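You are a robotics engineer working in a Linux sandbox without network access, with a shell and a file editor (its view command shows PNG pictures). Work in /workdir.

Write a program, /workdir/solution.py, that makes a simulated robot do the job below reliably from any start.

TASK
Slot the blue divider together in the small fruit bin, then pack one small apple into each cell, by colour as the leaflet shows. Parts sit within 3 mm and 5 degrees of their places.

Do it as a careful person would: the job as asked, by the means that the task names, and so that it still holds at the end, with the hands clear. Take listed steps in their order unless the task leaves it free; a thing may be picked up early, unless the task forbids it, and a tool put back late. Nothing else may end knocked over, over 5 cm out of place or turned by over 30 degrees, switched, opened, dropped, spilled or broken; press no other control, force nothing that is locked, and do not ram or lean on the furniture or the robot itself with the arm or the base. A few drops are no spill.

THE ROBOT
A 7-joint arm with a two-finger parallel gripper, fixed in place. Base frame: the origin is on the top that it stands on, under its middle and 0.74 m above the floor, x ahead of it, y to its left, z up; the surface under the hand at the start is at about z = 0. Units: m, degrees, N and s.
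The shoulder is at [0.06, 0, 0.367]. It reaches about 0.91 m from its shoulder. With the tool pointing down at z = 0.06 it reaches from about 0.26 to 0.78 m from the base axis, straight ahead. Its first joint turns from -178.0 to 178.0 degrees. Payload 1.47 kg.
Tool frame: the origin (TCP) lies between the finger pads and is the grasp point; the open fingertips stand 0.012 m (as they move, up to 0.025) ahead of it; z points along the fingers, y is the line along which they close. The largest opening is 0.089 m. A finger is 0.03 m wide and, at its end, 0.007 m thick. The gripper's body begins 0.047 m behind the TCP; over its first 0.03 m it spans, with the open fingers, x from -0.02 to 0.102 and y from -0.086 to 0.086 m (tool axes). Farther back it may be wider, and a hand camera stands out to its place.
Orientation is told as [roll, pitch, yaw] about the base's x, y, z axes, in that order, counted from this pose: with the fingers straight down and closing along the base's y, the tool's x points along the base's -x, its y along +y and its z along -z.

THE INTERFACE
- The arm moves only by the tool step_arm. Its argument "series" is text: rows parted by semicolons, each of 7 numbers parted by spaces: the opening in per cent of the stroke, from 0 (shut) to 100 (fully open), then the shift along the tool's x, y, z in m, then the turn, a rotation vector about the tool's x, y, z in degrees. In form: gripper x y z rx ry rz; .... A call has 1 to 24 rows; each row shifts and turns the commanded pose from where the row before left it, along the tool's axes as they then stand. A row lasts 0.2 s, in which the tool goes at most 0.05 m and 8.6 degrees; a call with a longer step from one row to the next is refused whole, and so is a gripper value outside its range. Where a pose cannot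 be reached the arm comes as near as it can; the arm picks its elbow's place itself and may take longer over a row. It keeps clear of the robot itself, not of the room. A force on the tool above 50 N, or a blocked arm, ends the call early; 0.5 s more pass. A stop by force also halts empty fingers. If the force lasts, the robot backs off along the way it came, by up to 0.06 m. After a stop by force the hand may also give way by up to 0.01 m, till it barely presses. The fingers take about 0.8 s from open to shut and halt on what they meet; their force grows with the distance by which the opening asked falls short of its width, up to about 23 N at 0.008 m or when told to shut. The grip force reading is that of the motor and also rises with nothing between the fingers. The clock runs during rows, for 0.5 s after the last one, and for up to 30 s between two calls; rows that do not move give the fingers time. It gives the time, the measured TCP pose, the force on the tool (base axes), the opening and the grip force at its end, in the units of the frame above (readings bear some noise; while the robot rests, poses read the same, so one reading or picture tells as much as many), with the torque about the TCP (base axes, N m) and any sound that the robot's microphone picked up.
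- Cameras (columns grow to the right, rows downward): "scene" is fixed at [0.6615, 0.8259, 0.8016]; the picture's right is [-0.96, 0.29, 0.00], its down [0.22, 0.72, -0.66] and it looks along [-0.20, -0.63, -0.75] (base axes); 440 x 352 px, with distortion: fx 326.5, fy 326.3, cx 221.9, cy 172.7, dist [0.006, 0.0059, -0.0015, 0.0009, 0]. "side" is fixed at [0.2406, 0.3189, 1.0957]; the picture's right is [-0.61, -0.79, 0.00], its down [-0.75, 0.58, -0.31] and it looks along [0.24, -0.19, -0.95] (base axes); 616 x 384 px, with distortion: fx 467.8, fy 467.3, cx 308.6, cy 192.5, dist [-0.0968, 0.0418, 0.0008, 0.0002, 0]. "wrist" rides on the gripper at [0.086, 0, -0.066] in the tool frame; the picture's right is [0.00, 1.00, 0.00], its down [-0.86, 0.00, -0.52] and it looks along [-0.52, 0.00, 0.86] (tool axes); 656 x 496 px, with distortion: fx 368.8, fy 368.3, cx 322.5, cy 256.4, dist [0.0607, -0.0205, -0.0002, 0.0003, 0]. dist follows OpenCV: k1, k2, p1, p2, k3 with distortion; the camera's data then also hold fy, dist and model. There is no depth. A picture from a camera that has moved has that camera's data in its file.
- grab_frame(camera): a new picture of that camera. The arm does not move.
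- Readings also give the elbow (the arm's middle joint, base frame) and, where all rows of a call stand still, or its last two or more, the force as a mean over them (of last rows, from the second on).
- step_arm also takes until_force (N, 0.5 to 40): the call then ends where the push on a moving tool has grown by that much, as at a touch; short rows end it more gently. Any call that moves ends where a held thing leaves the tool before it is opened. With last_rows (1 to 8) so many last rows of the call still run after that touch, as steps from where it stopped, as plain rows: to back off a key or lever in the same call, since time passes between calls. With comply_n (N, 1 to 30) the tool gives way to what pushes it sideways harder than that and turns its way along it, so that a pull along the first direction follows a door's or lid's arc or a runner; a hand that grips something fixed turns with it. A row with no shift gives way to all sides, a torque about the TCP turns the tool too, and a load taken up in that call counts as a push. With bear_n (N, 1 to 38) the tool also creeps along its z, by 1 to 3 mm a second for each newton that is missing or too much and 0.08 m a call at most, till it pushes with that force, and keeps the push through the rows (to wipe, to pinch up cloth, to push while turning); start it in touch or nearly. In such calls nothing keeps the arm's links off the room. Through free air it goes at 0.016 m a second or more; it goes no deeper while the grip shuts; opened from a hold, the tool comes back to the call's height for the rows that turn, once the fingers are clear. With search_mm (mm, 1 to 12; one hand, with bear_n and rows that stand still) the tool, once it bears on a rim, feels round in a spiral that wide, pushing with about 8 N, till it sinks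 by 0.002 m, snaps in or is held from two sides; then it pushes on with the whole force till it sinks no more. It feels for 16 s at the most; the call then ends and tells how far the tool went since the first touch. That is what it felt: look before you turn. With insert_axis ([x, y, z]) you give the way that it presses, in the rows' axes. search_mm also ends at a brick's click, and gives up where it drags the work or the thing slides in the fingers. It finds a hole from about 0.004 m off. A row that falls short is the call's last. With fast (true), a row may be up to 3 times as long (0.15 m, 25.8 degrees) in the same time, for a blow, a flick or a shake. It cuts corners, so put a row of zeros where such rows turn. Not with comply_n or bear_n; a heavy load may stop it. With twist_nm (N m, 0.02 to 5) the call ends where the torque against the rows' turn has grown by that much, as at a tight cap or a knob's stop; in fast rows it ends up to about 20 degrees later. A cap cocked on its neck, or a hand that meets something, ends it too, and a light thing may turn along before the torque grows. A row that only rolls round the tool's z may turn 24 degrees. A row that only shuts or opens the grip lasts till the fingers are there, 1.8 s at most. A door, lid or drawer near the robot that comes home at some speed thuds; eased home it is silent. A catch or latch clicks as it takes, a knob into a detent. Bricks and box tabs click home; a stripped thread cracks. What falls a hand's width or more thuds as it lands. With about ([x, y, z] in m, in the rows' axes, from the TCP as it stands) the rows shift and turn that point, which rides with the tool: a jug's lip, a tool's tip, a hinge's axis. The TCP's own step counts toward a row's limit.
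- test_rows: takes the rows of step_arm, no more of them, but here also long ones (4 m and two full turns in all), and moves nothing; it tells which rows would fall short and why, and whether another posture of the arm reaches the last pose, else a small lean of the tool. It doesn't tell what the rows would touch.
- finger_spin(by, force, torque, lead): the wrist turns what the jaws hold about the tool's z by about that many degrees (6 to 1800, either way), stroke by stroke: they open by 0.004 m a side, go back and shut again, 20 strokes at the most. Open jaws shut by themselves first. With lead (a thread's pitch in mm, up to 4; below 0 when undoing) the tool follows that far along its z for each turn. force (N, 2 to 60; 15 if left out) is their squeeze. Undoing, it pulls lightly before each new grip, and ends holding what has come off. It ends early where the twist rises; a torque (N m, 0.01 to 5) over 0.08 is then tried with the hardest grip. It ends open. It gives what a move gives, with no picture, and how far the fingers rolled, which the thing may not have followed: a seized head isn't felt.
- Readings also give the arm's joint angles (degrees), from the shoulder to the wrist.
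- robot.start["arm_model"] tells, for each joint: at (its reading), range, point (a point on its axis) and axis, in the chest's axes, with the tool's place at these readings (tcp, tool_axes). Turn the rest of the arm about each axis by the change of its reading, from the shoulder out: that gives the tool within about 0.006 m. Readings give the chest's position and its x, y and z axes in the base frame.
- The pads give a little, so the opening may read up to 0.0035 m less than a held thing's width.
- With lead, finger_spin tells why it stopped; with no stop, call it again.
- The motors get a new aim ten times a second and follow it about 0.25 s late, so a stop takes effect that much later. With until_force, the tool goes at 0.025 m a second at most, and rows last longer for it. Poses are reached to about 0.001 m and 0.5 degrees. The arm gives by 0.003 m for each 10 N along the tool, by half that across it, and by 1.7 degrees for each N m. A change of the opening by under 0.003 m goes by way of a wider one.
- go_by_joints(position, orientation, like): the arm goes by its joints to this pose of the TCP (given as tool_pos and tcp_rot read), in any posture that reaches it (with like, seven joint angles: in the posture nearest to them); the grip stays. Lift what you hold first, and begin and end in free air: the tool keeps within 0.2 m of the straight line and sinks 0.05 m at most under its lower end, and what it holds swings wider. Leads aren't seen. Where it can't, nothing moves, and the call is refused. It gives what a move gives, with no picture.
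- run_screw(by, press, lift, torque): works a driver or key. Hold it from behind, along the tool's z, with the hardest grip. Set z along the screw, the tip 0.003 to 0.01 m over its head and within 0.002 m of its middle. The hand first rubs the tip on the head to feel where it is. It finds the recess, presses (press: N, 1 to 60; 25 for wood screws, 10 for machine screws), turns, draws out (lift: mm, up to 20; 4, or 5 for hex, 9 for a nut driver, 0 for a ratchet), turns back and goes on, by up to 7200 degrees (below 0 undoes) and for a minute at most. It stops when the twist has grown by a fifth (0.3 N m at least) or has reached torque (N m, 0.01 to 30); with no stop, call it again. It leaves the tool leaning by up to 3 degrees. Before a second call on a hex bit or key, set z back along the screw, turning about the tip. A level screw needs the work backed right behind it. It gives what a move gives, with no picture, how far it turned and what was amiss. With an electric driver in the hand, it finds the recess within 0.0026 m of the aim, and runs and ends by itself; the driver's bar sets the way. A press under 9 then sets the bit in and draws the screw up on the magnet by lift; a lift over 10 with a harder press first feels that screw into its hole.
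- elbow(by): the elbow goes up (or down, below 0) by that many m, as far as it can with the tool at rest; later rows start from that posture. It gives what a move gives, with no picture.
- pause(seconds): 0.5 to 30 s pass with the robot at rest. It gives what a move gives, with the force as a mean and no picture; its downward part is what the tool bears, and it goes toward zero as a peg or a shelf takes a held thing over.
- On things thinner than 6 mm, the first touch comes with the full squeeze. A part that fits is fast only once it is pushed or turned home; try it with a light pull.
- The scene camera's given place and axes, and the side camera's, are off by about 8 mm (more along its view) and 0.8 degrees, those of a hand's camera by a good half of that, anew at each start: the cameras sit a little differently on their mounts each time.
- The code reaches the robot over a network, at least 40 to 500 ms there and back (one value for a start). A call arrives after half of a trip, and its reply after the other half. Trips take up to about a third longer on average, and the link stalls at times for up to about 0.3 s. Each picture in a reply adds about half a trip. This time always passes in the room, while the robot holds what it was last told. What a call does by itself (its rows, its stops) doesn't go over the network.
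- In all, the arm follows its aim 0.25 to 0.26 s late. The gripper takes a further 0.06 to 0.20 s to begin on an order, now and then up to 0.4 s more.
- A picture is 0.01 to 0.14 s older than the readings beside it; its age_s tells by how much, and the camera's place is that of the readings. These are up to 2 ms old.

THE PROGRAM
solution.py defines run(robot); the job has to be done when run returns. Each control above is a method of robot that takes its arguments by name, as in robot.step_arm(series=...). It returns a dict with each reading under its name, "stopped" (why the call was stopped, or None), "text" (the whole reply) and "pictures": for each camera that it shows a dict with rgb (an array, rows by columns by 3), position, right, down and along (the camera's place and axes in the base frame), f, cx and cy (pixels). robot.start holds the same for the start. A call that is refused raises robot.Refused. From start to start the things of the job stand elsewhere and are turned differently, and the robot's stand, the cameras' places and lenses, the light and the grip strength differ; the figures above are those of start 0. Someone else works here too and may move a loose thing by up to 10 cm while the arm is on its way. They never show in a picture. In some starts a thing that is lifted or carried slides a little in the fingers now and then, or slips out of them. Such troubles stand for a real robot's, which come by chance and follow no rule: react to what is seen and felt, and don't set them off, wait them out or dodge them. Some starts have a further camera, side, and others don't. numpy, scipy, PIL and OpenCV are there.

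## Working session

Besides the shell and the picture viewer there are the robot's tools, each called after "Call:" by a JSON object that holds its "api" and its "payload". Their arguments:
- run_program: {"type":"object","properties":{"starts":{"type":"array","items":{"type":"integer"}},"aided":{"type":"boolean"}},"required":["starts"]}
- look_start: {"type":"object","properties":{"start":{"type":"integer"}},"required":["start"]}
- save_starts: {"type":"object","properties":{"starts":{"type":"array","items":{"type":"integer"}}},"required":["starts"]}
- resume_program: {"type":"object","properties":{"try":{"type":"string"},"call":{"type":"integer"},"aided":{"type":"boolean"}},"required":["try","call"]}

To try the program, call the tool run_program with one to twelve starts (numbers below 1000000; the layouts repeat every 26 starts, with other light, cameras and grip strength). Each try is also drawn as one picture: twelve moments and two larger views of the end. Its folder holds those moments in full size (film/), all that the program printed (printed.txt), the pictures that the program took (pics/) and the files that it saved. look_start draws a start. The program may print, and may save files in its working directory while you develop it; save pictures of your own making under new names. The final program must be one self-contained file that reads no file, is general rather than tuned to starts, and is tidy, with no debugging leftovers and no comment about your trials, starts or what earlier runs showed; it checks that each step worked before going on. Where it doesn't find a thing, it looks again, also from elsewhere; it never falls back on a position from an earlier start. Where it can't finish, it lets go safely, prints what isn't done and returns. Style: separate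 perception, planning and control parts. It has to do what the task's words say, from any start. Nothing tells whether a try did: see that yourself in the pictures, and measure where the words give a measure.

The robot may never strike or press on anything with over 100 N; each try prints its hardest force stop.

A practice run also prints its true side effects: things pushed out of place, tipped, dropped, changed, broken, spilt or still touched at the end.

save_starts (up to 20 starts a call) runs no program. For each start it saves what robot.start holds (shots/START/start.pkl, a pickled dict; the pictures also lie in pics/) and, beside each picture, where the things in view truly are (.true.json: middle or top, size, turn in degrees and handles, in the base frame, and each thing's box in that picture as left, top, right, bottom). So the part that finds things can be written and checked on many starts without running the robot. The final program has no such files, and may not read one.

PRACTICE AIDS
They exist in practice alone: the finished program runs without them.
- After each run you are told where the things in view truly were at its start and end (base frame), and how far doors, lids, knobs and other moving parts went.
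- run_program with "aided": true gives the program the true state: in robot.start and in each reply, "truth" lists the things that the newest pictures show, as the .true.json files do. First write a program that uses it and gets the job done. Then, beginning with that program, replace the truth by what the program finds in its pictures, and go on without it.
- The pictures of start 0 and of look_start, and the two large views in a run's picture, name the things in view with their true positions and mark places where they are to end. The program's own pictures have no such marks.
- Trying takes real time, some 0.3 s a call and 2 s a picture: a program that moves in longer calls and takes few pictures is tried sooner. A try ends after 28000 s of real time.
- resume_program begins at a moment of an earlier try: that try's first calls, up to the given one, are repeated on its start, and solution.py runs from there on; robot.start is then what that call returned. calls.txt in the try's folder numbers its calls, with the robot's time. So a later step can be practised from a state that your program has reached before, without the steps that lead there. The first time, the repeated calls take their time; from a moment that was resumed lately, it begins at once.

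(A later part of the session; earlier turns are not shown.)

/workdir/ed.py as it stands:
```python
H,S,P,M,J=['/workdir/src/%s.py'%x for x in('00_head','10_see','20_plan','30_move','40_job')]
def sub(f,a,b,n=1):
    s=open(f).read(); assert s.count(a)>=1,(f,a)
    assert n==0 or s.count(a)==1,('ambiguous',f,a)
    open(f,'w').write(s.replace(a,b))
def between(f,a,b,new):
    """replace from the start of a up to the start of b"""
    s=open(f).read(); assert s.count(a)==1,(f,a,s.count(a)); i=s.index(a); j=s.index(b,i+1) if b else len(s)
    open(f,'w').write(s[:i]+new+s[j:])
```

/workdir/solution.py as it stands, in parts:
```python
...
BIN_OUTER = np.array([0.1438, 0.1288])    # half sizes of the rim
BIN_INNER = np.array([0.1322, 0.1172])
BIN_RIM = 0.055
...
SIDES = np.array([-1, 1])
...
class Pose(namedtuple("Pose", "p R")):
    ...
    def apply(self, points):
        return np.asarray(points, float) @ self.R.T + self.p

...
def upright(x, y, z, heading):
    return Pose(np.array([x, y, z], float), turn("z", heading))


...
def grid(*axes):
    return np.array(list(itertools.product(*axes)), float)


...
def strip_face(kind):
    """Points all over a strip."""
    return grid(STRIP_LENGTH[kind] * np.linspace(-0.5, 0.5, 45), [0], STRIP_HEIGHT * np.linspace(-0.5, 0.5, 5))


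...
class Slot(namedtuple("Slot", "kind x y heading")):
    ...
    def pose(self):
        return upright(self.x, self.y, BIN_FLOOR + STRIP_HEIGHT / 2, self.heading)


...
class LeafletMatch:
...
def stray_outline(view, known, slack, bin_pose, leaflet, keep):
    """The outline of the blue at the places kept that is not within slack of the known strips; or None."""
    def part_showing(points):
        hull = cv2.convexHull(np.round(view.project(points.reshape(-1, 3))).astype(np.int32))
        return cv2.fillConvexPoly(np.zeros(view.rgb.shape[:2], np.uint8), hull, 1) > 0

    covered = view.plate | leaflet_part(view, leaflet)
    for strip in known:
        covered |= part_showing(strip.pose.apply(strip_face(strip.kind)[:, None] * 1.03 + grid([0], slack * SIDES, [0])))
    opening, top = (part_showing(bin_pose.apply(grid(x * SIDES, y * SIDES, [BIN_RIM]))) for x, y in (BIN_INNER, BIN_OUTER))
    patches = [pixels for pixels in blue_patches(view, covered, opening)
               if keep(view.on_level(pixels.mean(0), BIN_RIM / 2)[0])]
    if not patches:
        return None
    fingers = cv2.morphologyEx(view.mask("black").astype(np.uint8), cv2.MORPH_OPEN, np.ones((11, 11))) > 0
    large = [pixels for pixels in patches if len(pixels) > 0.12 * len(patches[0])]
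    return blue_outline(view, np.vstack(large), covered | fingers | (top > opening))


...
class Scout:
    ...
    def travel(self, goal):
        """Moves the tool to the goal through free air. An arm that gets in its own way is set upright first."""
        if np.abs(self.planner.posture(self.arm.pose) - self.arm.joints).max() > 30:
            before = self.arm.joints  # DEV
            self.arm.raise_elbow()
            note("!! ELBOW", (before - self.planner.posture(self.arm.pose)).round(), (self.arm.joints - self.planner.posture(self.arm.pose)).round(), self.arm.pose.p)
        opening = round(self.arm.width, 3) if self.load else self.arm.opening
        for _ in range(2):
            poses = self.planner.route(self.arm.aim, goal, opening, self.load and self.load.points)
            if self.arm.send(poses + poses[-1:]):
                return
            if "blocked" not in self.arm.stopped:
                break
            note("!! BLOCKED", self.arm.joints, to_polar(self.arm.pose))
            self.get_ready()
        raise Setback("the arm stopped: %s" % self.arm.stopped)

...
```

Call:
{"api": "run_program", "payload": {"starts": [260007,260013,260019,260012,260034,260037,260040,260043], "aided": true}}

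```text
start 260007: the program ran to its end; ended at 643 s after 416 calls; force stops 0; side effects: none; picture: runs/055_start260007/film.png
truly, at the start (base frame, m): small fruit bin middle [0.362, 0.278, 0.028], turned -178.0 degrees; long divider strip middle [-0.027, 0.355, 0.03], turned 63.0 degrees; short divider strip middle [0.021, 0.33, 0.03], turned 63.0 degrees; long divider strip middle [0.069, 0.306, 0.03], turned 63.0 degrees; short divider strip middle [0.117, 0.281, 0.03], turned 63.0 degrees; small apple middle [0.581, 0.186, 0.03], turned -179.0 degrees; small apple middle [0.661, 0.188, 0.029], turned -112.0 degrees; small apple middle [0.74, 0.19, 0.029], turned -45.0 degrees; small apple middle [0.579, 0.267, 0.029], turned 22.0 degrees; small apple middle [0.659, 0.267, 0.03], turned 89.0 degrees; small apple middle [0.74, 0.268, 0.029], turned 156.0 degrees; small apple middle [0.579, 0.347, 0.03], turned -137.0 degrees; small apple middle [0.659, 0.349, 0.029], turned -70.0 degrees; small apple middle [0.738, 0.349, 0.03], turned -3.0 degrees
truly, at the end (base frame, m): small fruit bin middle [0.364, 0.278, 0.028], turned -178.0 degrees; long divider strip middle [0.363, 0.317, 0.025], turned 2.0 degrees; short divider strip middle [0.407, 0.28, 0.025], turned 92.0 degrees; long divider strip middle [0.365, 0.239, 0.025], turned 2.0 degrees; short divider strip middle [0.32, 0.276, 0.025], turned 92.0 degrees; small apple middle [0.581, 0.186, 0.03], turned -179.0 degrees; small apple middle [0.661, 0.188, 0.029], turned -112.0 degrees; small apple middle [0.74, 0.19, 0.029], turned -45.0 degrees; small apple middle [0.579, 0.267, 0.029], turned 22.0 degrees; small apple middle [0.659, 0.267, 0.03], turned 89.0 degrees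; small apple middle [0.74, 0.268, 0.029], turned 156.0 degrees; small apple middle [0.579, 0.347, 0.03], turned -137.0 degrees; small apple middle [0.659, 0.349, 0.029], turned -70.0 degrees; small apple middle [0.738, 0.349, 0.03], turned -3.0 degrees; packing leaflet middle [0.365, 0.607, 0.133], turned -1.0 degrees; strip rack middle [0.045, 0.318, 0.012], turned -27.0 degrees
Looking again, because dropped.
Looking again, because dropped.
Looking again, because dropped.
Looking again, because dropped.
The divider is in and the apples are packed.

start 260013: the program ran to its end; ended at 687 s after 387 calls; force stops 0; side effects: none; picture: runs/055_start260013/film.png
truly, at the start (base frame, m): small fruit bin middle [0.389, -0.234, 0.028], turned 179.0 degrees; long divider strip middle [0.753, -0.133, 0.03], turned -83.0 degrees; short divider strip middle [0.699, -0.14, 0.03], turned -83.0 degrees; long divider strip middle [0.646, -0.146, 0.03], turned -83.0 degrees; short divider strip middle [0.592, -0.153, 0.03], turned -83.0 degrees; small apple middle [0.078, -0.172, 0.03], turned 10.0 degrees; small apple middle [-0.001, -0.188, 0.029], turned 77.0 degrees; small apple middle [-0.078, -0.202, 0.029], turned 144.0 degrees; small apple middle [0.093, -0.251, 0.029], turned -149.0 degrees; small apple middle [0.014, -0.265, 0.03], turned -82.0 degrees; small apple middle [-0.065, -0.279, 0.029], turned -15.0 degrees; small apple middle [0.183, -0.378, 0.026], turned -119.0 degrees; small apple middle [0.028, -0.345, 0.029], turned 119.0 degrees; small apple middle [-0.05, -0.359, 0.03], turned -174.0 degrees; strip rack middle [0.673, -0.143, 0.012], turned -173.0 degrees
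truly, at the end (base frame, m): small fruit bin middle [0.389, -0.235, 0.028], turned 179.0 degrees; long divider strip middle [0.388, -0.274, 0.025], turned -1.0 degrees; short divider strip middle [0.344, -0.234, 0.025], turned -91.0 degrees; long divider strip middle [0.389, -0.196, 0.025], turned 179.0 degrees; short divider strip middle [0.432, -0.235, 0.025], turned -91.0 degrees; small apple middle [0.078, -0.172, 0.03], turned 10.0 degrees; small apple middle [-0.001, -0.188, 0.029], turned 77.0 degrees; small apple middle [-0.078, -0.202, 0.029], turned 144.0 degrees; small apple middle [0.093, -0.251, 0.029], turned -149.0 degrees; small apple middle [0.014, -0.265, 0.03], turned -82.0 degrees; small apple middle [-0.065, -0.279, 0.029], turned -15.0 degrees; small apple middle [0.183, -0.378, 0.026], turned -119.0 degrees; small apple middle [0.028, -0.345, 0.029], turned 119.0 degrees; small apple middle [-0.05, -0.359, 0.03], turned -174.0 degrees; packing leaflet middle [0.333, -0.56, 0.133], turned 179.0 degrees
Looking again, because the arm stopped: stopped in row 1: the held thing left the tool; the commanded pose is now the measured one.
Looking again, because dropped.
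Looking again, because dropped.
Looking again, because dropped.
Looking again, because the arm stopped: stopped in row 5: the held thing left the tool; the commanded pose is now the measured one.
The divider is in and the apples are packed.

start 260019: the program ran to its end; ended at 1060 s after 534 calls; force stops 0; side effects: none; picture: runs/055_start260019/film.png
truly, at the start (base frame, m): small fruit bin middle [0.415, -0.317, 0.028], turned 169.0 degrees; long divider strip middle [0.825, -0.245, 0.03], turned -106.0 degrees; short divider strip middle [0.773, -0.23, 0.03], turned -106.0 degrees; long divider strip middle [0.722, -0.216, 0.03], turned -106.0 degrees; short divider strip middle [0.67, -0.201, 0.03], turned -106.0 degrees; small apple middle [0.186, -0.284, 0.03], turned -1.0 degrees; small apple middle [0.105, -0.283, 0.029], turned 66.0 degrees; small apple middle [0.026, -0.282, 0.029], turned 133.0 degrees; small apple middle [0.185, -0.364, 0.029], turned -160.0 degrees; small apple middle [0.105, -0.362, 0.03], turned -93.0 degrees; small apple middle [0.024, -0.36, 0.029], turned -26.0 degrees; small apple middle [0.182, -0.444, 0.03], turned 41.0 degrees; small apple middle [0.103, -0.444, 0.029], turned 108.0 degrees; small apple middle [0.023, -0.441, 0.03], turned 175.0 degrees; apple tray middle [0.105, -0.363, 0.007], turned 179.0 degrees; packing leaflet middle [0.445, -0.611, 0.133], turned 178.0 degrees
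truly, at the end (base frame, m): small fruit bin middle [0.416, -0.316, 0.028], turned 169.0 degrees; long divider strip middle [0.409, -0.354, 0.025], turned 169.0 degrees; short divider strip middle [0.374, -0.307, 0.025], turned -101.0 degrees; long divider strip middle [0.424, -0.277, 0.025], turned 169.0 degrees; short divider strip middle [0.46, -0.324, 0.025], turned -101.0 degrees; small apple middle [0.186, -0.284, 0.03], turned -1.0 degrees; small apple middle [0.105, -0.283, 0.029], turned 66.0 degrees; small apple middle [0.026, -0.282, 0.029], turned 133.0 degrees; small apple middle [0.185, -0.364, 0.029], turned -160.0 degrees; small apple middle [0.105, -0.362, 0.03], turned -93.0 degrees; small apple middle [0.024, -0.36, 0.029], turned -26.0 degrees; small apple middle [0.182, -0.444, 0.03], turned 41.0 degrees; small apple middle [0.103, -0.444, 0.029], turned 108.0 degrees; small apple middle [0.023, -0.441, 0.03], turned 175.0 degrees; apple tray middle [0.105, -0.363, 0.007], turned 179.0 degrees
Looking again, because the arm stopped: stopped in row 12: the held thing left the tool; the commanded pose is now the measured one.
Looking again, because dropped.
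Looking again, because the fingers missed the strip.
Looking again, because dropped.
Looking again, because dropped.
Looking again, because dropped.
The divider is in and the apples are packed.

start 260012: the program ran to its end; ended at 569 s after 370 calls; force stops 0; side effects: none; picture: runs/055_start260012/film.png
truly, at the start (base frame, m): small fruit bin middle [0.289, -0.248, 0.028], turned -103.0 degrees; long divider strip middle [0.355, 0.175, 0.03], turned -7.0 degrees; short divider strip middle [0.348, 0.122, 0.03], turned -7.0 degrees; long divider strip middle [0.341, 0.068, 0.03], turned -7.0 degrees; short divider strip middle [0.335, 0.014, 0.03], turned -7.0 degrees; small apple middle [0.229, -0.525, 0.03], turned 101.0 degrees; small apple middle [0.245, -0.604, 0.029], turned 168.0 degrees; small apple middle [0.26, -0.682, 0.029], turned -125.0 degrees; small apple middle [0.308, -0.51, 0.029], turned -58.0 degrees; small apple middle [0.322, -0.588, 0.03], turned 9.0 degrees; small apple middle [0.337, -0.668, 0.029], turned 76.0 degrees; small apple middle [0.387, -0.496, 0.03], turned 143.0 degrees; small apple middle [0.403, -0.574, 0.029], turned -150.0 degrees; small apple middle [0.417, -0.652, 0.03], turned -83.0 degrees; packing leaflet middle [0.595, -0.186, 0.133], turned -85.0 degrees; strip rack middle [0.345, 0.095, 0.012], turned -97.0 degrees
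truly, at the end (base frame, m): small fruit bin middle [0.288, -0.248, 0.028], turned -103.0 degrees; long divider strip middle [0.326, -0.257, 0.025], turned -103.0 degrees; short divider strip middle [0.278, -0.29, 0.025], turned -13.0 degrees; long divider strip middle [0.25, -0.239, 0.025], turned -103.0 degrees; short divider strip middle [0.298, -0.205, 0.025], turned -13.0 degrees; small apple middle [0.229, -0.525, 0.03], turned 101.0 degrees; small apple middle [0.245, -0.604, 0.029], turned 168.0 degrees; small apple middle [0.26, -0.682, 0.029], turned -125.0 degrees; small apple middle [0.308, -0.51, 0.029], turned -58.0 degrees; small apple middle [0.322, -0.588, 0.03], turned 9.0 degrees; small apple middle [0.337, -0.668, 0.029], turned 76.0 degrees; small apple middle [0.387, -0.496, 0.03], turned 143.0 degrees; small apple middle [0.403, -0.574, 0.029], turned -150.0 degrees; small apple middle [0.417, -0.652, 0.03], turned -83.0 degrees; packing leaflet middle [0.595, -0.186, 0.133], turned -85.0 degrees
Looking again, because dropped.
Looking again, because dropped.
Looking again, because dropped.
Looking again, because dropped.
The divider is in and the apples are packed.

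start 260034: the program ran to its end; ended at 642 s after 395 calls; force stops 0; side effects: none; picture: runs/055_start260034/film.png
truly, at the start (base frame, m): small fruit bin middle [0.382, -0.284, 0.028], turned 179.0 degrees; long divider strip middle [0.766, -0.273, 0.03], turned -72.0 degrees; short divider strip middle [0.714, -0.29, 0.03], turned -72.0 degrees; long divider strip middle [0.663, -0.307, 0.03], turned -72.0 degrees; short divider strip middle [0.612, -0.323, 0.03], turned -72.0 degrees; small apple middle [0.089, -0.186, 0.03], turned 16.0 degrees; small apple middle [0.012, -0.209, 0.029], turned 83.0 degrees; small apple middle [-0.064, -0.23, 0.029], turned 150.0 degrees; small apple middle [0.112, -0.263, 0.029], turned -143.0 degrees; small apple middle [0.034, -0.284, 0.03], turned -76.0 degrees; small apple middle [-0.044, -0.306, 0.029], turned -9.0 degrees; small apple middle [0.132, -0.34, 0.03], turned 58.0 degrees; small apple middle [0.056, -0.363, 0.029], turned 125.0 degrees; small apple middle [-0.02, -0.384, 0.03], turned -168.0 degrees; apple tray middle [0.034, -0.285, 0.007], turned -164.0 degrees; packing leaflet middle [0.268, -0.567, 0.133], turned -179.0 degrees
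truly, at the end (base frame, m): small fruit bin middle [0.384, -0.285, 0.028], turned 179.0 degrees; long divider strip middle [0.384, -0.324, 0.025], turned -1.0 degrees; short divider strip middle [0.34, -0.285, 0.025], turned -91.0 degrees; long divider strip middle [0.385, -0.246, 0.025], turned -1.0 degrees; short divider strip middle [0.428, -0.286, 0.025], turned -91.0 degrees; small apple middle [0.089, -0.186, 0.03], turned 16.0 degrees; small apple middle [0.012, -0.209, 0.029], turned 83.0 degrees; small apple middle [-0.064, -0.23, 0.029], turned 150.0 degrees; small apple middle [0.112, -0.263, 0.029], turned -143.0 degrees; small apple middle [0.034, -0.284, 0.03], turned -76.0 degrees; small apple middle [-0.044, -0.306, 0.029], turned -9.0 degrees; small apple middle [0.132, -0.34, 0.03], turned 58.0 degrees; small apple middle [0.056, -0.363, 0.029], turned 125.0 degrees; small apple middle [-0.02, -0.384, 0.03], turned -168.0 degrees; packing leaflet middle [0.268, -0.567, 0.133], turned -179.0 degrees; apple tray middle [0.034, -0.285, 0.007], turned -164.0 degrees
Looking again, because dropped.
Looking again, because dropped.
Looking again, because dropped.
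Looking again, because dropped.
The divider is in and the apples are packed.

start 260037: the program ran to its end; ended at 667 s after 406 calls; force stops 0; side effects: none; picture: runs/055_start260037/film.png
truly, at the start (base frame, m): small fruit bin middle [0.357, 0.285, 0.028], turned 6.0 degrees; long divider strip middle [-0.042, 0.303, 0.03], turned 86.0 degrees; short divider strip middle [0.012, 0.3, 0.03], turned 86.0 degrees; long divider strip middle [0.066, 0.296, 0.03], turned 86.0 degrees; short divider strip middle [0.12, 0.293, 0.03], turned 86.0 degrees; small apple middle [0.591, 0.137, 0.03], turned -175.0 degrees; small apple middle [0.671, 0.145, 0.029], turned -108.0 degrees; small apple middle [0.75, 0.151, 0.029], turned -41.0 degrees; small apple middle [0.584, 0.217, 0.029], turned 26.0 degrees; small apple middle [0.664, 0.223, 0.03], turned 93.0 degrees; small apple middle [0.744, 0.229, 0.029], turned 160.0 degrees; small apple middle [0.578, 0.297, 0.03], turned -133.0 degrees; small apple middle [0.658, 0.305, 0.029], turned -66.0 degrees; small apple middle [0.737, 0.31, 0.03], turned 1.0 degrees; apple tray middle [0.664, 0.224, 0.007], turned 5.0 degrees
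truly, at the end (base frame, m): small fruit bin middle [0.358, 0.285, 0.028], turned 6.0 degrees; long divider strip middle [0.354, 0.324, 0.025], turned 6.0 degrees; short divider strip middle [0.402, 0.289, 0.025], turned 96.0 degrees; long divider strip middle [0.362, 0.246, 0.025], turned -174.0 degrees; short divider strip middle [0.314, 0.281, 0.025], turned 96.0 degrees; small apple middle [0.591, 0.137, 0.03], turned -175.0 degrees; small apple middle [0.671, 0.145, 0.029], turned -108.0 degrees; small apple middle [0.75, 0.151, 0.029], turned -41.0 degrees; small apple middle [0.584, 0.217, 0.029], turned 26.0 degrees; small apple middle [0.664, 0.223, 0.03], turned 93.0 degrees; small apple middle [0.744, 0.229, 0.029], turned 160.0 degrees; small apple middle [0.578, 0.297, 0.03], turned -133.0 degrees; small apple middle [0.658, 0.305, 0.029], turned -66.0 degrees; small apple middle [0.737, 0.31, 0.03], turned 1.0 degrees; packing leaflet middle [0.361, 0.566, 0.133], turned -1.0 degrees; strip rack middle [0.05, 0.297, 0.012], turned -4.0 degrees
Looking again, because dropped.
Looking again, because dropped.
Looking again, because dropped.
Looking again, because dropped.
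The divider is in and the apples are packed.

start 260040: the program ran to its end; ended at 730 s after 429 calls; force stops 0; side effects: none; picture: runs/055_start260040/film.png
truly, at the start (base frame, m): small fruit bin middle [0.43, 0.057, 0.028], turned -40.0 degrees; long divider strip middle [0.795, 0.29, 0.03], turned -61.0 degrees; short divider strip middle [0.748, 0.263, 0.03], turned -61.0 degrees; long divider strip middle [0.701, 0.237, 0.03], turned -61.0 degrees; short divider strip middle [0.654, 0.21, 0.03], turned -61.0 degrees; small apple middle [0.236, -0.081, 0.03], turned 51.0 degrees; small apple middle [0.186, -0.144, 0.029], turned 118.0 degrees; small apple middle [0.136, -0.206, 0.029], turned -175.0 degrees; small apple middle [0.298, -0.131, 0.029], turned -108.0 degrees; small apple middle [0.248, -0.193, 0.03], turned -41.0 degrees; small apple middle [0.196, -0.256, 0.029], turned 26.0 degrees; small apple middle [0.36, -0.183, 0.03], turned 93.0 degrees; small apple middle [0.31, -0.245, 0.029], turned 160.0 degrees; small apple middle [0.26, -0.306, 0.03], turned -133.0 degrees; packing leaflet middle [0.643, -0.199, 0.133], turned -133.0 degrees; apple tray middle [0.248, -0.194, 0.007], turned -129.0 degrees
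truly, at the end (base frame, m): small fruit bin middle [0.429, 0.058, 0.028], turned -40.0 degrees; long divider strip middle [0.405, 0.029, 0.025], turned -40.0 degrees; short divider strip middle [0.396, 0.087, 0.025], turned 50.0 degrees; long divider strip middle [0.455, 0.089, 0.025], turned -40.0 degrees; short divider strip middle [0.464, 0.03, 0.025], turned 50.0 degrees; small apple middle [0.236, -0.081, 0.03], turned 51.0 degrees; small apple middle [0.186, -0.144, 0.029], turned 118.0 degrees; small apple middle [0.136, -0.206, 0.029], turned -175.0 degrees; small apple middle [0.298, -0.131, 0.029], turned -108.0 degrees; small apple middle [0.248, -0.193, 0.03], turned -41.0 degrees; small apple middle [0.196, -0.256, 0.029], turned 26.0 degrees; small apple middle [0.36, -0.183, 0.03], turned 93.0 degrees; small apple middle [0.31, -0.245, 0.029], turned 160.0 degrees; small apple middle [0.26, -0.306, 0.03], turned -133.0 degrees
Looking again, because dropped.
Looking again, because dropped.
Looking again, because dropped.
Looking again, because dropped.
The divider is in and the apples are packed.

start 260043: the program ran to its end; ended at 1286 s after 653 calls; force stops 0; side effects: none; picture: runs/055_start260043/film.png
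truly, at the start (base frame, m): small fruit bin middle [0.453, 0.008, 0.028], turned -47.0 degrees; long divider strip middle [0.243, 0.312, 0.03], turned 33.0 degrees; short divider strip middle [0.272, 0.267, 0.03], turned 33.0 degrees; long divider strip middle [0.301, 0.222, 0.03], turned 33.0 degrees; short divider strip middle [0.331, 0.176, 0.03], turned 33.0 degrees; small apple middle [0.568, -0.244, 0.03], turned 142.0 degrees; small apple middle [0.633, -0.293, 0.029], turned -151.0 degrees; small apple middle [0.695, -0.341, 0.029], turned -84.0 degrees; small apple middle [0.617, -0.18, 0.029], turned -17.0 degrees; small apple middle [0.68, -0.229, 0.03], turned 50.0 degrees; small apple middle [0.744, -0.279, 0.029], turned 117.0 degrees; small apple middle [0.666, -0.117, 0.03], turned -176.0 degrees; small apple middle [0.73, -0.165, 0.029], turned -109.0 degrees; small apple middle [0.793, -0.214, 0.03], turned -42.0 degrees; packing leaflet middle [0.706, 0.15, 0.133], turned -46.0 degrees; apple tray middle [0.68, -0.229, 0.007], turned -38.0 degrees
truly, at the end (base frame, m): small fruit bin middle [0.46, 0.0, 0.028], turned -47.0 degrees; long divider strip middle [0.489, 0.027, 0.025], turned -47.0 degrees; short divider strip middle [0.49, -0.033, 0.025], turned 43.0 degrees; long divider strip middle [0.432, -0.027, 0.025], turned -47.0 degrees; short divider strip middle [0.43, 0.032, 0.025], turned 43.0 degrees; small apple middle [0.568, -0.244, 0.03], turned 142.0 degrees; small apple middle [0.633, -0.293, 0.029], turned -151.0 degrees; small apple middle [0.695, -0.341, 0.029], turned -84.0 degrees; small apple middle [0.617, -0.18, 0.029], turned -17.0 degrees; small apple middle [0.68, -0.229, 0.03], turned 50.0 degrees; small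 apple middle [0.744, -0.279, 0.029], turned 117.0 degrees; small apple middle [0.666, -0.117, 0.03], turned -176.0 degrees; small apple middle [0.73, -0.165, 0.029], turned -109.0 degrees; small apple middle [0.793, -0.214, 0.03], turned -42.0 degrees; packing leaflet middle [0.706, 0.15, 0.133], turned -46.0 degrees
Looking again, because dropped.
Looking again, because dropped.
Looking again, because dropped.
Looking again, because dropped.
Looking again, because the arm stopped: stopped in row 4: the held thing left the tool; the commanded pose is now the measured one.
Looking again, because the arm stopped: stopped in row 13: the held thing left the tool; the commanded pose is now the measured one.
The divider is in and the apples are packed.
```

```bash
cd /workdir; grep -c "ELBOW" runs/055*/log.txt; grep -h "ELBOW" runs/055*/log.txt | cut -c1-170 | head -14; grep -c "TEXT\|POSTURE\|BLOCKED" runs/055*/log.txt; grep -E "DROP|DRAG|stray fit|gripped|SETBACK|laid|inserted" runs/055_start260043/log.txt | cut -c1-120 | tail -32
```

```text
runs/055_start260007/log.txt:3
runs/055_start260012/log.txt:9
runs/055_start260013/log.txt:2
runs/055_start260019/log.txt:5
runs/055_start260034/log.txt:4
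runs/055_start260037/log.txt:9
runs/055_start260040/log.txt:2
runs/055_start260043/log.txt:6
[94 148s] !! ELBOW [ 34.   4. -36.  -1.   8.  10.  -4.] [ 23.   2. -24.  -1.   5.   6.  -3.] [0.278  0.3431 0.1747]
[131 207s] !! ELBOW [ 31.   2. -29.  -0.  13.   1.  -9.] [ 31.   2. -29.  -0.  13.   1.  -9.] [0.3638 0.237  0.1192]
[250 396s] !! ELBOW [-48.   0.  48.   0.  -2.   0.   2.] [-48.   0.  48.   0.  -2.   0.   2.] [0.2836 0.2959 0.1543]
[101 154s] !! ELBOW [ 40.   2. -40.  -0.   2.   4.  -1.] [ 40.   2. -40.  -0.   2.   4.  -1.] [ 0.3747 -0.1829  0.1748]
[138 213s] !! ELBOW [ 34.  -1. -36.  -0.  -6.   0.   4.] [ 34.  -1. -36.  -0.  -5.   0.   4.] [ 0.2488 -0.2393  0.1197]
[258 401s] !! ELBOW [ 46.  -2. -48.  -0. -10.   0.   8.] [ 46.  -2. -48.  -0. -10.   0.   8.] [ 0.3909 -0.0516  0.1507]
[284 441s] !! ELBOW [ 38.  -3. -45.  -1. -24.   2.  16.] [ 38.  -3. -45.  -1. -24.   2.  16.] [ 0.3207 -0.0502  0.1185]
[294 458s] !! ELBOW [ 54. -10. -58.  -2. -33.   6.  24.] [ 32.  -2. -34.  -0. -16.   1.  12.] [ 0.1744 -0.2929  0.1809]
[319 493s] !! ELBOW [-93. -22.  93.   2.  19. -13. -14.] [-112.   -9.  111.    1.    5.   -4.   -3.] [ 0.1981 -0.3158  0.181 ]
[332 510s] !! ELBOW [-96.  45.  92.  -5. -59.  22.  42.] [-103.   19.   99.   -1.  -28.    4.   21.] [ 0.1917 -0.3197  0.1542]
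[352 542s] !! ELBOW [-86.  14.  82.  -1. -30.   4.  22.] [-84.  10.  80.  -1. -23.   2.  17.] [ 0.2799 -0.2904  0.1452]
[354 544s] !! ELBOW [-109.  111.  116.   -3.  -79.   20.   63.] [-109.  110.  115.   -3.  -79.   20.   63.] [ 0.234  -0.2602  0.2711]
[60 100s] !! ELBOW [-31.   8.  39.  -2. -33.   6.  20.] [-21.   3.  26.  -1. -22.   3.  13.] [ 0.6457 -0.147   0.1456]
[149 264s] !! ELBOW [-36.   5.  38.  -1.  -9.  11.   6.] [-29.   3.  30.  -1.  -7.   8.   4.] [ 0.3044 -0.3006  0.1762]
runs/055_start260007/log.txt:0
runs/055_start260012/log.txt:1
runs/055_start260013/log.txt:1
runs/055_start260019/log.txt:0
runs/055_start260034/log.txt:0
runs/055_start260037/log.txt:2
runs/055_start260040/log.txt:1
runs/055_start260043/log.txt:0
[304 557s] laid [ 0.3473 -0.1321 -0.7045  0.0651 -0.2     0.178 ] 0.0388
[318 577s]   stray fit short [ 0.4607 -0.1095  0.0579] 178.9 pitch -0.1 roll 89.1 [0.1598 0.4139 1.167 ] [0.2267 0.3402]
[325 594s] gripped strip 0.0048 [-0.814   0.     20.2586] polar [-14.1641   0.4135   0.0868 -13.0903 -43.0181  -9.912 ]
[357 647s] inserted [ 0.4143 -0.0237  1.3004 -0.1    -0.0001  0.0653]
[380 686s] gripped strip 0.003 [-0.3012  0.     20.4774] polar [52.1595  0.3425  0.0508 19.2658  0.      0.    ]
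[384 692s] !! DROP at [0.4101 0.1589 0.149 ] share 0.46 slot 3
[386 695s] SETBACK dropped
[400 713s]   stray fit short [0.4006 0.1666 0.018 ] -137.3 pitch -0.0 roll 155.2 [0.0812 0.3466 1.1024] [0.1636 0.2859] 
[420 779s]   stray fit short [0.3934 0.1748 0.0086] 41.6 pitch 0.2 roll 68.7 [0.1302 0.4753 1.3255] [0.2135 0.3945] [1.0
[427 824s] !! DRAG [-0.1175 -0.1874  7.7692 -0.1001 -0.0999 -0.1047] [-0.0299  0.0337  0.    ] 0 [23.0054  0.2842  0.035
[439 845s]   stray fit short [0.3819 0.1887 0.0017] 34.6 pitch 0.0 roll 89.5 [0.2617 0.5047 1.0263] [0.2553 0.4168] [1.0
[443 869s] !! DRAG [ 0.2948 -0.324   1.1923  0.0999 -0.0802 -0.0873] [-0.0289  0.0229  0.    ] 22 [ 32.4777   0.4684   0
[457 894s]   stray fit short [0.3921 0.1825 0.0021] -130.0 pitch 0.0 roll 88.3 [0.2632 0.5765 4.4924] [0.1349 0.4263] [1
[462 919s] !! DRAG [ 0.7144  0.3547  0.8066 -0.1003  0.0997  0.3559] [-0.0328  0.0257 -0.    ] 10 [ 33.0204   0.4697   0
[476 945s]   stray fit short [0.3898 0.1859 0.0017] -127.9 pitch -0.1 roll 88.7 [0.2508 0.5275 4.378 ] [0.1619 0.4121] [
[481 966s] !! DRAG [ 0.1269  0.1169  0.3895 -0.0999 -0.1001  0.0728] [-0.0095  0.0074  0.    ] 0 [ 33.9395   0.4687   0.
[495 988s]   stray fit short [0.3885 0.1897 0.0012] -126.0 pitch 0.0 roll 88.6 [0.3343 0.6025 4.3496] [0.1772 0.5312] [1
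[502 1005s] gripped strip 0.0402 [-91.1602  -0.      -4.5988] polar [ 34.5114   0.4623   0.0207 -19.4892   6.6769 -18.86
[506 1011s] SETBACK the arm stopped: stopped in row 4: the held thing left the tool; the commanded pose is now the measu
[517 1026s]   stray fit short [0.3944 0.1962 0.0022] -146.3 pitch -0.2 roll 88.7 [0.1918 0.4167 1.2384] [0.1182 0.2814] 
[521 1049s] !! DRAG [-0.231  -0.0163  0.7205  0.0998  0.2001  0.1279] [-0.0136  0.0187 -0.    ] 10 [30.8691  0.4516  0.0
[533 1068s]   stray fit short [0.3886 0.2053 0.0018] 39.7 pitch 0.1 roll 89.6 [0.2649 0.4761 0.9746] [0.1555 0.4215] [1.
[537 1088s] !! DRAG [-1.2397 -0.1886  0.6151 -0.0001 -0.1    -0.12  ] [-0.0077  0.0092 -0.    ] 0 [33.0801  0.451   0.02
[549 1108s]   stray fit short [0.3872 0.2101 0.0018] -138.2 pitch -0.0 roll 89.0 [0.2881 0.5607 1.418 ] [0.1854 0.4041] 
[557 1126s] gripped strip 0.0401 [-64.9125   0.      22.6365] polar [33.9925  0.4522  0.0175 -7.8419 -0.0042  0.0303]
[567 1144s] laid [ 1.1423  0.0147 -0.5742  0.     -0.     -0.0191] 0.0401
[583 1166s]   stray fit short [ 0.4682 -0.1189  0.0578] 178.3 pitch 0.0 roll 89.7 [0.2262 0.524  1.8927] [0.2342 0.3882]
[588 1178s] gripped strip 0.0045 [ 0.0014  0.     20.6267] polar [-14.7919   0.4225   0.084  -13.0949 -48.3983 -11.31  ]
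[590 1182s] SETBACK the arm stopped: stopped in row 13: the held thing left the tool; the commanded pose is now the meas
[607 1204s]   stray fit short [ 0.4678 -0.1277  0.0581] 172.1 pitch -0.1 roll 89.2 [0.2084 0.4645 2.0597] [0.2107 0.3409
[612 1216s] gripped strip 0.0048 [-0.4993  0.     20.4398] polar [-16.2779   0.4261   0.087   -8.4377 -43.7581  -6.3464]
[641 1265s] inserted [-0.1593  0.3475  0.4816  0.      0.1    -0.0105]
```

```bash
cd /workdir && cat mkfinal.py | head -60; python3 mkfinal.py; wc -l solution.py; md5sum solution.py
```

```text
import ast, glob, re, py_compile
lines = []
for f in sorted(glob.glob('/workdir/src/[0-8]*.py')):
    lines += [l for l in open(f) if not l.lstrip().startswith('note(') and not l.rstrip().endswith('# DEV')]
text = re.sub(r'\n{4,}', '\n\n\n', ''.join(lines)).rstrip() + '\n'
open('/workdir/solution.py', 'w').write(text)
py_compile.compile('/workdir/solution.py', doraise=True)
tree = ast.parse(text)
used = [n.id for n in ast.walk(tree) if isinstance(n, ast.Name) and isinstance(n.ctx, ast.Load)] + [n.attr for n in ast.walk(tree) if isinstance(n, ast.Attribute) and isinstance(n.ctx, ast.Load)]
defined = [n.name for n in ast.walk(tree) if isinstance(n, (ast.FunctionDef, ast.ClassDef))] + [n.id for n in ast.walk(tree) if isinstance(n, ast.Name) and isinstance(n.ctx, ast.Store)] + [n.attr for n in ast.walk(tree) if isinstance(n, ast.Attribute) and isinstance(n.ctx, ast.Store)] + [a.asname or a.name for n in ast.walk(tree) if isinstance(n, (ast.Import, ast.ImportFrom)) for a in n.names]
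print('unused:', sorted({d for d in defined if d not in used and not d.startswith('_') and d != 'run'}))
for fn in ast.walk(tree):
    if isinstance(fn, ast.FunctionDef):
        loads = {n.id for n in ast.walk(fn) if isinstance(n, ast.Name) and isinstance(n.ctx, ast.Load)}
        stores = {n.id for n in ast.walk(fn) if isinstance(n, ast.Name) and isinstance(n.ctx, ast.Store)} | {a.arg for a in fn.args.args}
        if stores - loads - {'_', 'self'}: print(fn.name, 'unused', stores - loads - {'_', 'self'})
import builtins
args = {a.arg for n in ast.walk(tree) if isinstance(n, ast.arguments) for a in n.args + n.kwonlyargs + [x for x in (n.vararg, n.kwarg) if x]} | {n.name for n in ast.walk(tree) if isinstance(n, ast.ExceptHandler)}
print('undefined:', {n.id for n in ast.walk(tree) if isinstance(n, ast.Name) and isinstance(n.ctx, ast.Load)} - set(defined) - args - set(dir(builtins)))
print('lines', text.count('\n'), 'long:', [(i + 1, len(l)) for i, l in enumerate(text.split('\n')) if len(l) > 120])
unused: []
undefined: set()
lines 2400 long: [(707, 121), (708, 123)]
2400 solution.py
240f9f6e4584464d5abbfae60b088459  solution.py
```

```bash
cd /workdir && python3 - <<'EOF'
from ed import *
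sub(S,'''        covered |= part_showing(strip.pose.apply(strip_face(strip.kind)[:, None] * 1.03 + grid([0], slack * SIDES, [0])))
    opening, top = (part_showing(bin_pose.apply(grid(x * SIDES, y * SIDES, [BIN_RIM]))) for x, y in (BIN_INNER, BIN_OUTER))
''','''        slab = strip_face(strip.kind)[:, None] * 1.03 + grid([0], slack * SIDES, [0])
        covered |= part_showing(strip.pose.apply(slab))
    opening, top = (part_showing(bin_pose.apply(grid(x * SIDES, y * SIDES, [BIN_RIM])))
                    for x, y in (BIN_INNER, BIN_OUTER))
''')
sub(J,'''        """Moves the tool to the goal through free air. An arm that gets in its own way is set upright first."""''',
'''        """Moves the tool to the goal through free air. An arm that sags or gets in its own way is set upright."""''')
EOF
python3 mkfinal.py; grep -nEi "note\(|DBG|truth|start [0-9]|trial|earlier run|open\(|pickle|imwrite|debug|TODO|__import__" solution.py; grep -n "print(" solution.py; grep -n "#" solution.py | grep -v "# ----\|# ====" | cut -c1-140 | head -70; sed -n 1,20p solution.py; grep -h "TEXT\|POSTURE\|BLOCKED" runs/055*/log.txt | cut -c1-170
```

```text
unused: []
undefined: set()
lines 2402 long: []
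2048:            print("Looking again, because %s." % setback)
2398:        print("Stopped, because %s. Not done: %s." % (reason, ", ".join(job.left)))
2400:        print("The divider is in and the apples are packed.")
18:# Shapes of the things
21:# The bin's frame: origin under its middle, x along its long sides.
22:BIN_OUTER = np.array([0.1438, 0.1288])    # half sizes of the rim
26:GROOVES = np.array([0.044, 0.039])        # their distances from the middle
29:# A strip's frame: origin in its middle, x along it, z up.
34:NOTCHES = {"long": (0.044, 1), "short": (0.039, -1)}     # from the middle; in the top or bottom edge
36:RACK_POSTS, RACK_POST_HEIGHT = (0.07, 0.09), 0.016       # they hold a strip this far from its middle
37:RACK_PLAY = 11                            # how far it can lean between them
40:APPLE_MIDDLE = 0.0255                     # height of an apple's middle over what it rests on
41:APPLE_BULGE = 0.0045                      # it is widest this far above its middle
45:# The leaflet's frame: origin in the middle of its foot, x to the reader's right, y away from
46:# the reader. Places on its sheet are (to the right, up the sheet).
49:SKETCH_SIDES = np.array([[0.032, -0.0112], [0.0135, 0.025]])     # half sides of a sketched bin
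51:PLAN, PLAN_HALF = np.array([0.151, 0.071]), np.array([0.045, 0.040])   # the picture "from above"
52:STEP_ICONS = ((0.187, 0.2635), (-0.115, 0.132), (-0.0145, 0.132))      # the apple steps' parts
54:# Boxes, given by their lowest and highest corners.
55:PLATE = ((-0.140, -0.126, 0.068), (0.140, 0.217, 0.102))      # the arm stands on it
59:LOW_THINGS = 0.060                        # all but the leaflet and the robot end below this
224:# Perception
227:Strip = namedtuple("Strip", "kind pose stray", defaults=[False])   # stray: not standing in the rack
229:Apple = namedtuple("Apple", "colour middle outline")   # outline: level offsets from the middle
941:# Planning
950:STRIP_GRIP_DEPTH = 0.024      # how far the fingertips reach down a strip
952:APPLE_IN_HAND = 0.013         # how far an apple's middle is ahead of the TCP
955:DRAG_STEPS = ((0, 0.02, 0.045, 0.07, 0.1), (0, 0.012, 0.025, 0.045), (0, 10, 22))   # along, across, turn
1039:    parts = [(0.015, 0.0066, tip - 0.042, tip),                   # plate
1040:             (0.0075, 0.0137, tip - 0.042, tip - 0.0085),         # rib on its back
1041:             (0.018, 0.020, -0.047, tip - 0.042),                 # knuckle
1042:             (0.018, 0.029, -0.047, tip - 0.048)]                 # its outer joint
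1049:    return [((-0.020, -span, -0.085), (0.020, span, -0.047)),     # linkage
1050:            ((-0.040, -0.065, -0.160), (0.040, 0.065, -0.075)),   # housing
1051:            ((0.068, -0.020, -0.105), (0.104, 0.020, -0.055)),    # camera
1052:            ((0.040, -0.020, -0.160), (0.122, 0.020, -0.082)),    # its back and bracket
1053:            ((-0.075, -0.030, -0.170), (-0.040, 0.030, -0.090)),  # box on the other side
1054:            ((-0.050, -0.050, -0.300), (0.050, 0.050, -0.160))]   # wrist
1181:        self.tried = []           # the poses of all grasps so far
1182:        self.failed_lifts = []    # where the strip that is being fetched could not be lifted by its edges
1589:# Control
1709:# The job
1713:CENTRED = 0.0015              # how far from its cell's middle an apple may be left
1714:NUDGE = 0.004                 # up to this far it is only shifted, not taken anew
1716:# What the hand holds: its pose in the tool, points of its shape, the least opening that it leaves
1717:# and how it was taken.
2030:        self.centred = {}         # by cell: where its apple lay when it was found to be in the middle
2031:        self.rack_places = {}     # by slot: its strip as it stood in the rack
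2032:        self.last_holds = {}      # by cell: how its apple was held when it was let go
"""Slot the divider together in the fruit bin and pack the apples as the leaflet shows.

The parts of this file: shapes of the things, perception, planning, control, the job.
Units are metres, degrees and newtons; places are in the base frame unless told otherwise.
"""
import contextlib
import functools
import itertools
from collections import Counter, namedtuple

import cv2
import numpy as np
from scipy.ndimage import map_coordinates
from scipy.optimize import least_squares, minimize
from scipy.spatial.transform import Rotation

# ======================================================================================
# Shapes of the things
# ======================================================================================

[353 544s] !! POSTURE
[41 68s]   TEXT ['heard: thud']
[57 89s]   TEXT ["out of reach, approached as far as the arm can: row 5 (row 5: the arm would meet the robot's body; short by 0.005 m and 3.0 degrees)"]
[58 90s]   TEXT ["out of reach, approached as far as the arm can: row 1 (row 1: the arm would meet the robot's body; short by 0.005 m and 2.0 degrees)"]
[47 75s]   TEXT ['heard: thud']
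```

```bash
cd /workdir && cp solution.py final_v3.py && md5sum solution.py && python3 -c "
s=[286000+26*(7*i+3)+l for i,l in enumerate([0,2,4,6,8,10,12,14,16,18,20,22])]; print(s,[x%26 for x in s])"; cat dev/score.py
```

```text
854e7d6a8158f628e9c3c08325a1641a  solution.py
[286078, 286262, 286446, 286630, 286814, 286998, 287182, 287366, 287550, 287734, 287918, 288102] [0, 2, 4, 6, 8, 10, 12, 14, 16, 18, 20, 22]
"""stdin lines: start | bin x y yaw | strips x y z yaw ... | apples x y z ..."""
import sys; sys.path.insert(0,'/workdir')
from lib import *
for l in sys.stdin:
    if not l.strip(): continue
    n,b,s,a=l.split('|'); b=np.array(b.split(),float); s=np.array(s.split(),float).reshape(-1,3); a=np.array(a.split(),float).reshape(-1,2)
    best=None
    for dy in np.linspace(-0.5,0.5,11):
        B=upright(b[0],b[1],0,b[2]+dy)
        se=[1000*min(level_distance(B.local([*p[:2],0]),t.pose.p) for t in SLOTS) for p in s]
        ye=[abs((p[2]-b[2]+45)%90-45) for p in s]
        ae=[1000*min(level_distance(B.local([*p,0]),cell_middle(c)) for c in CELLS) for p in a]
        cs={cell_at(B.local([*p,0])) for p in a}
        if abs(dy)<1e-6: print(n,'strips',np.round(se,1),'yaw',max(ye),'cells',len(cs),'apples',np.round(ae,1))
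```

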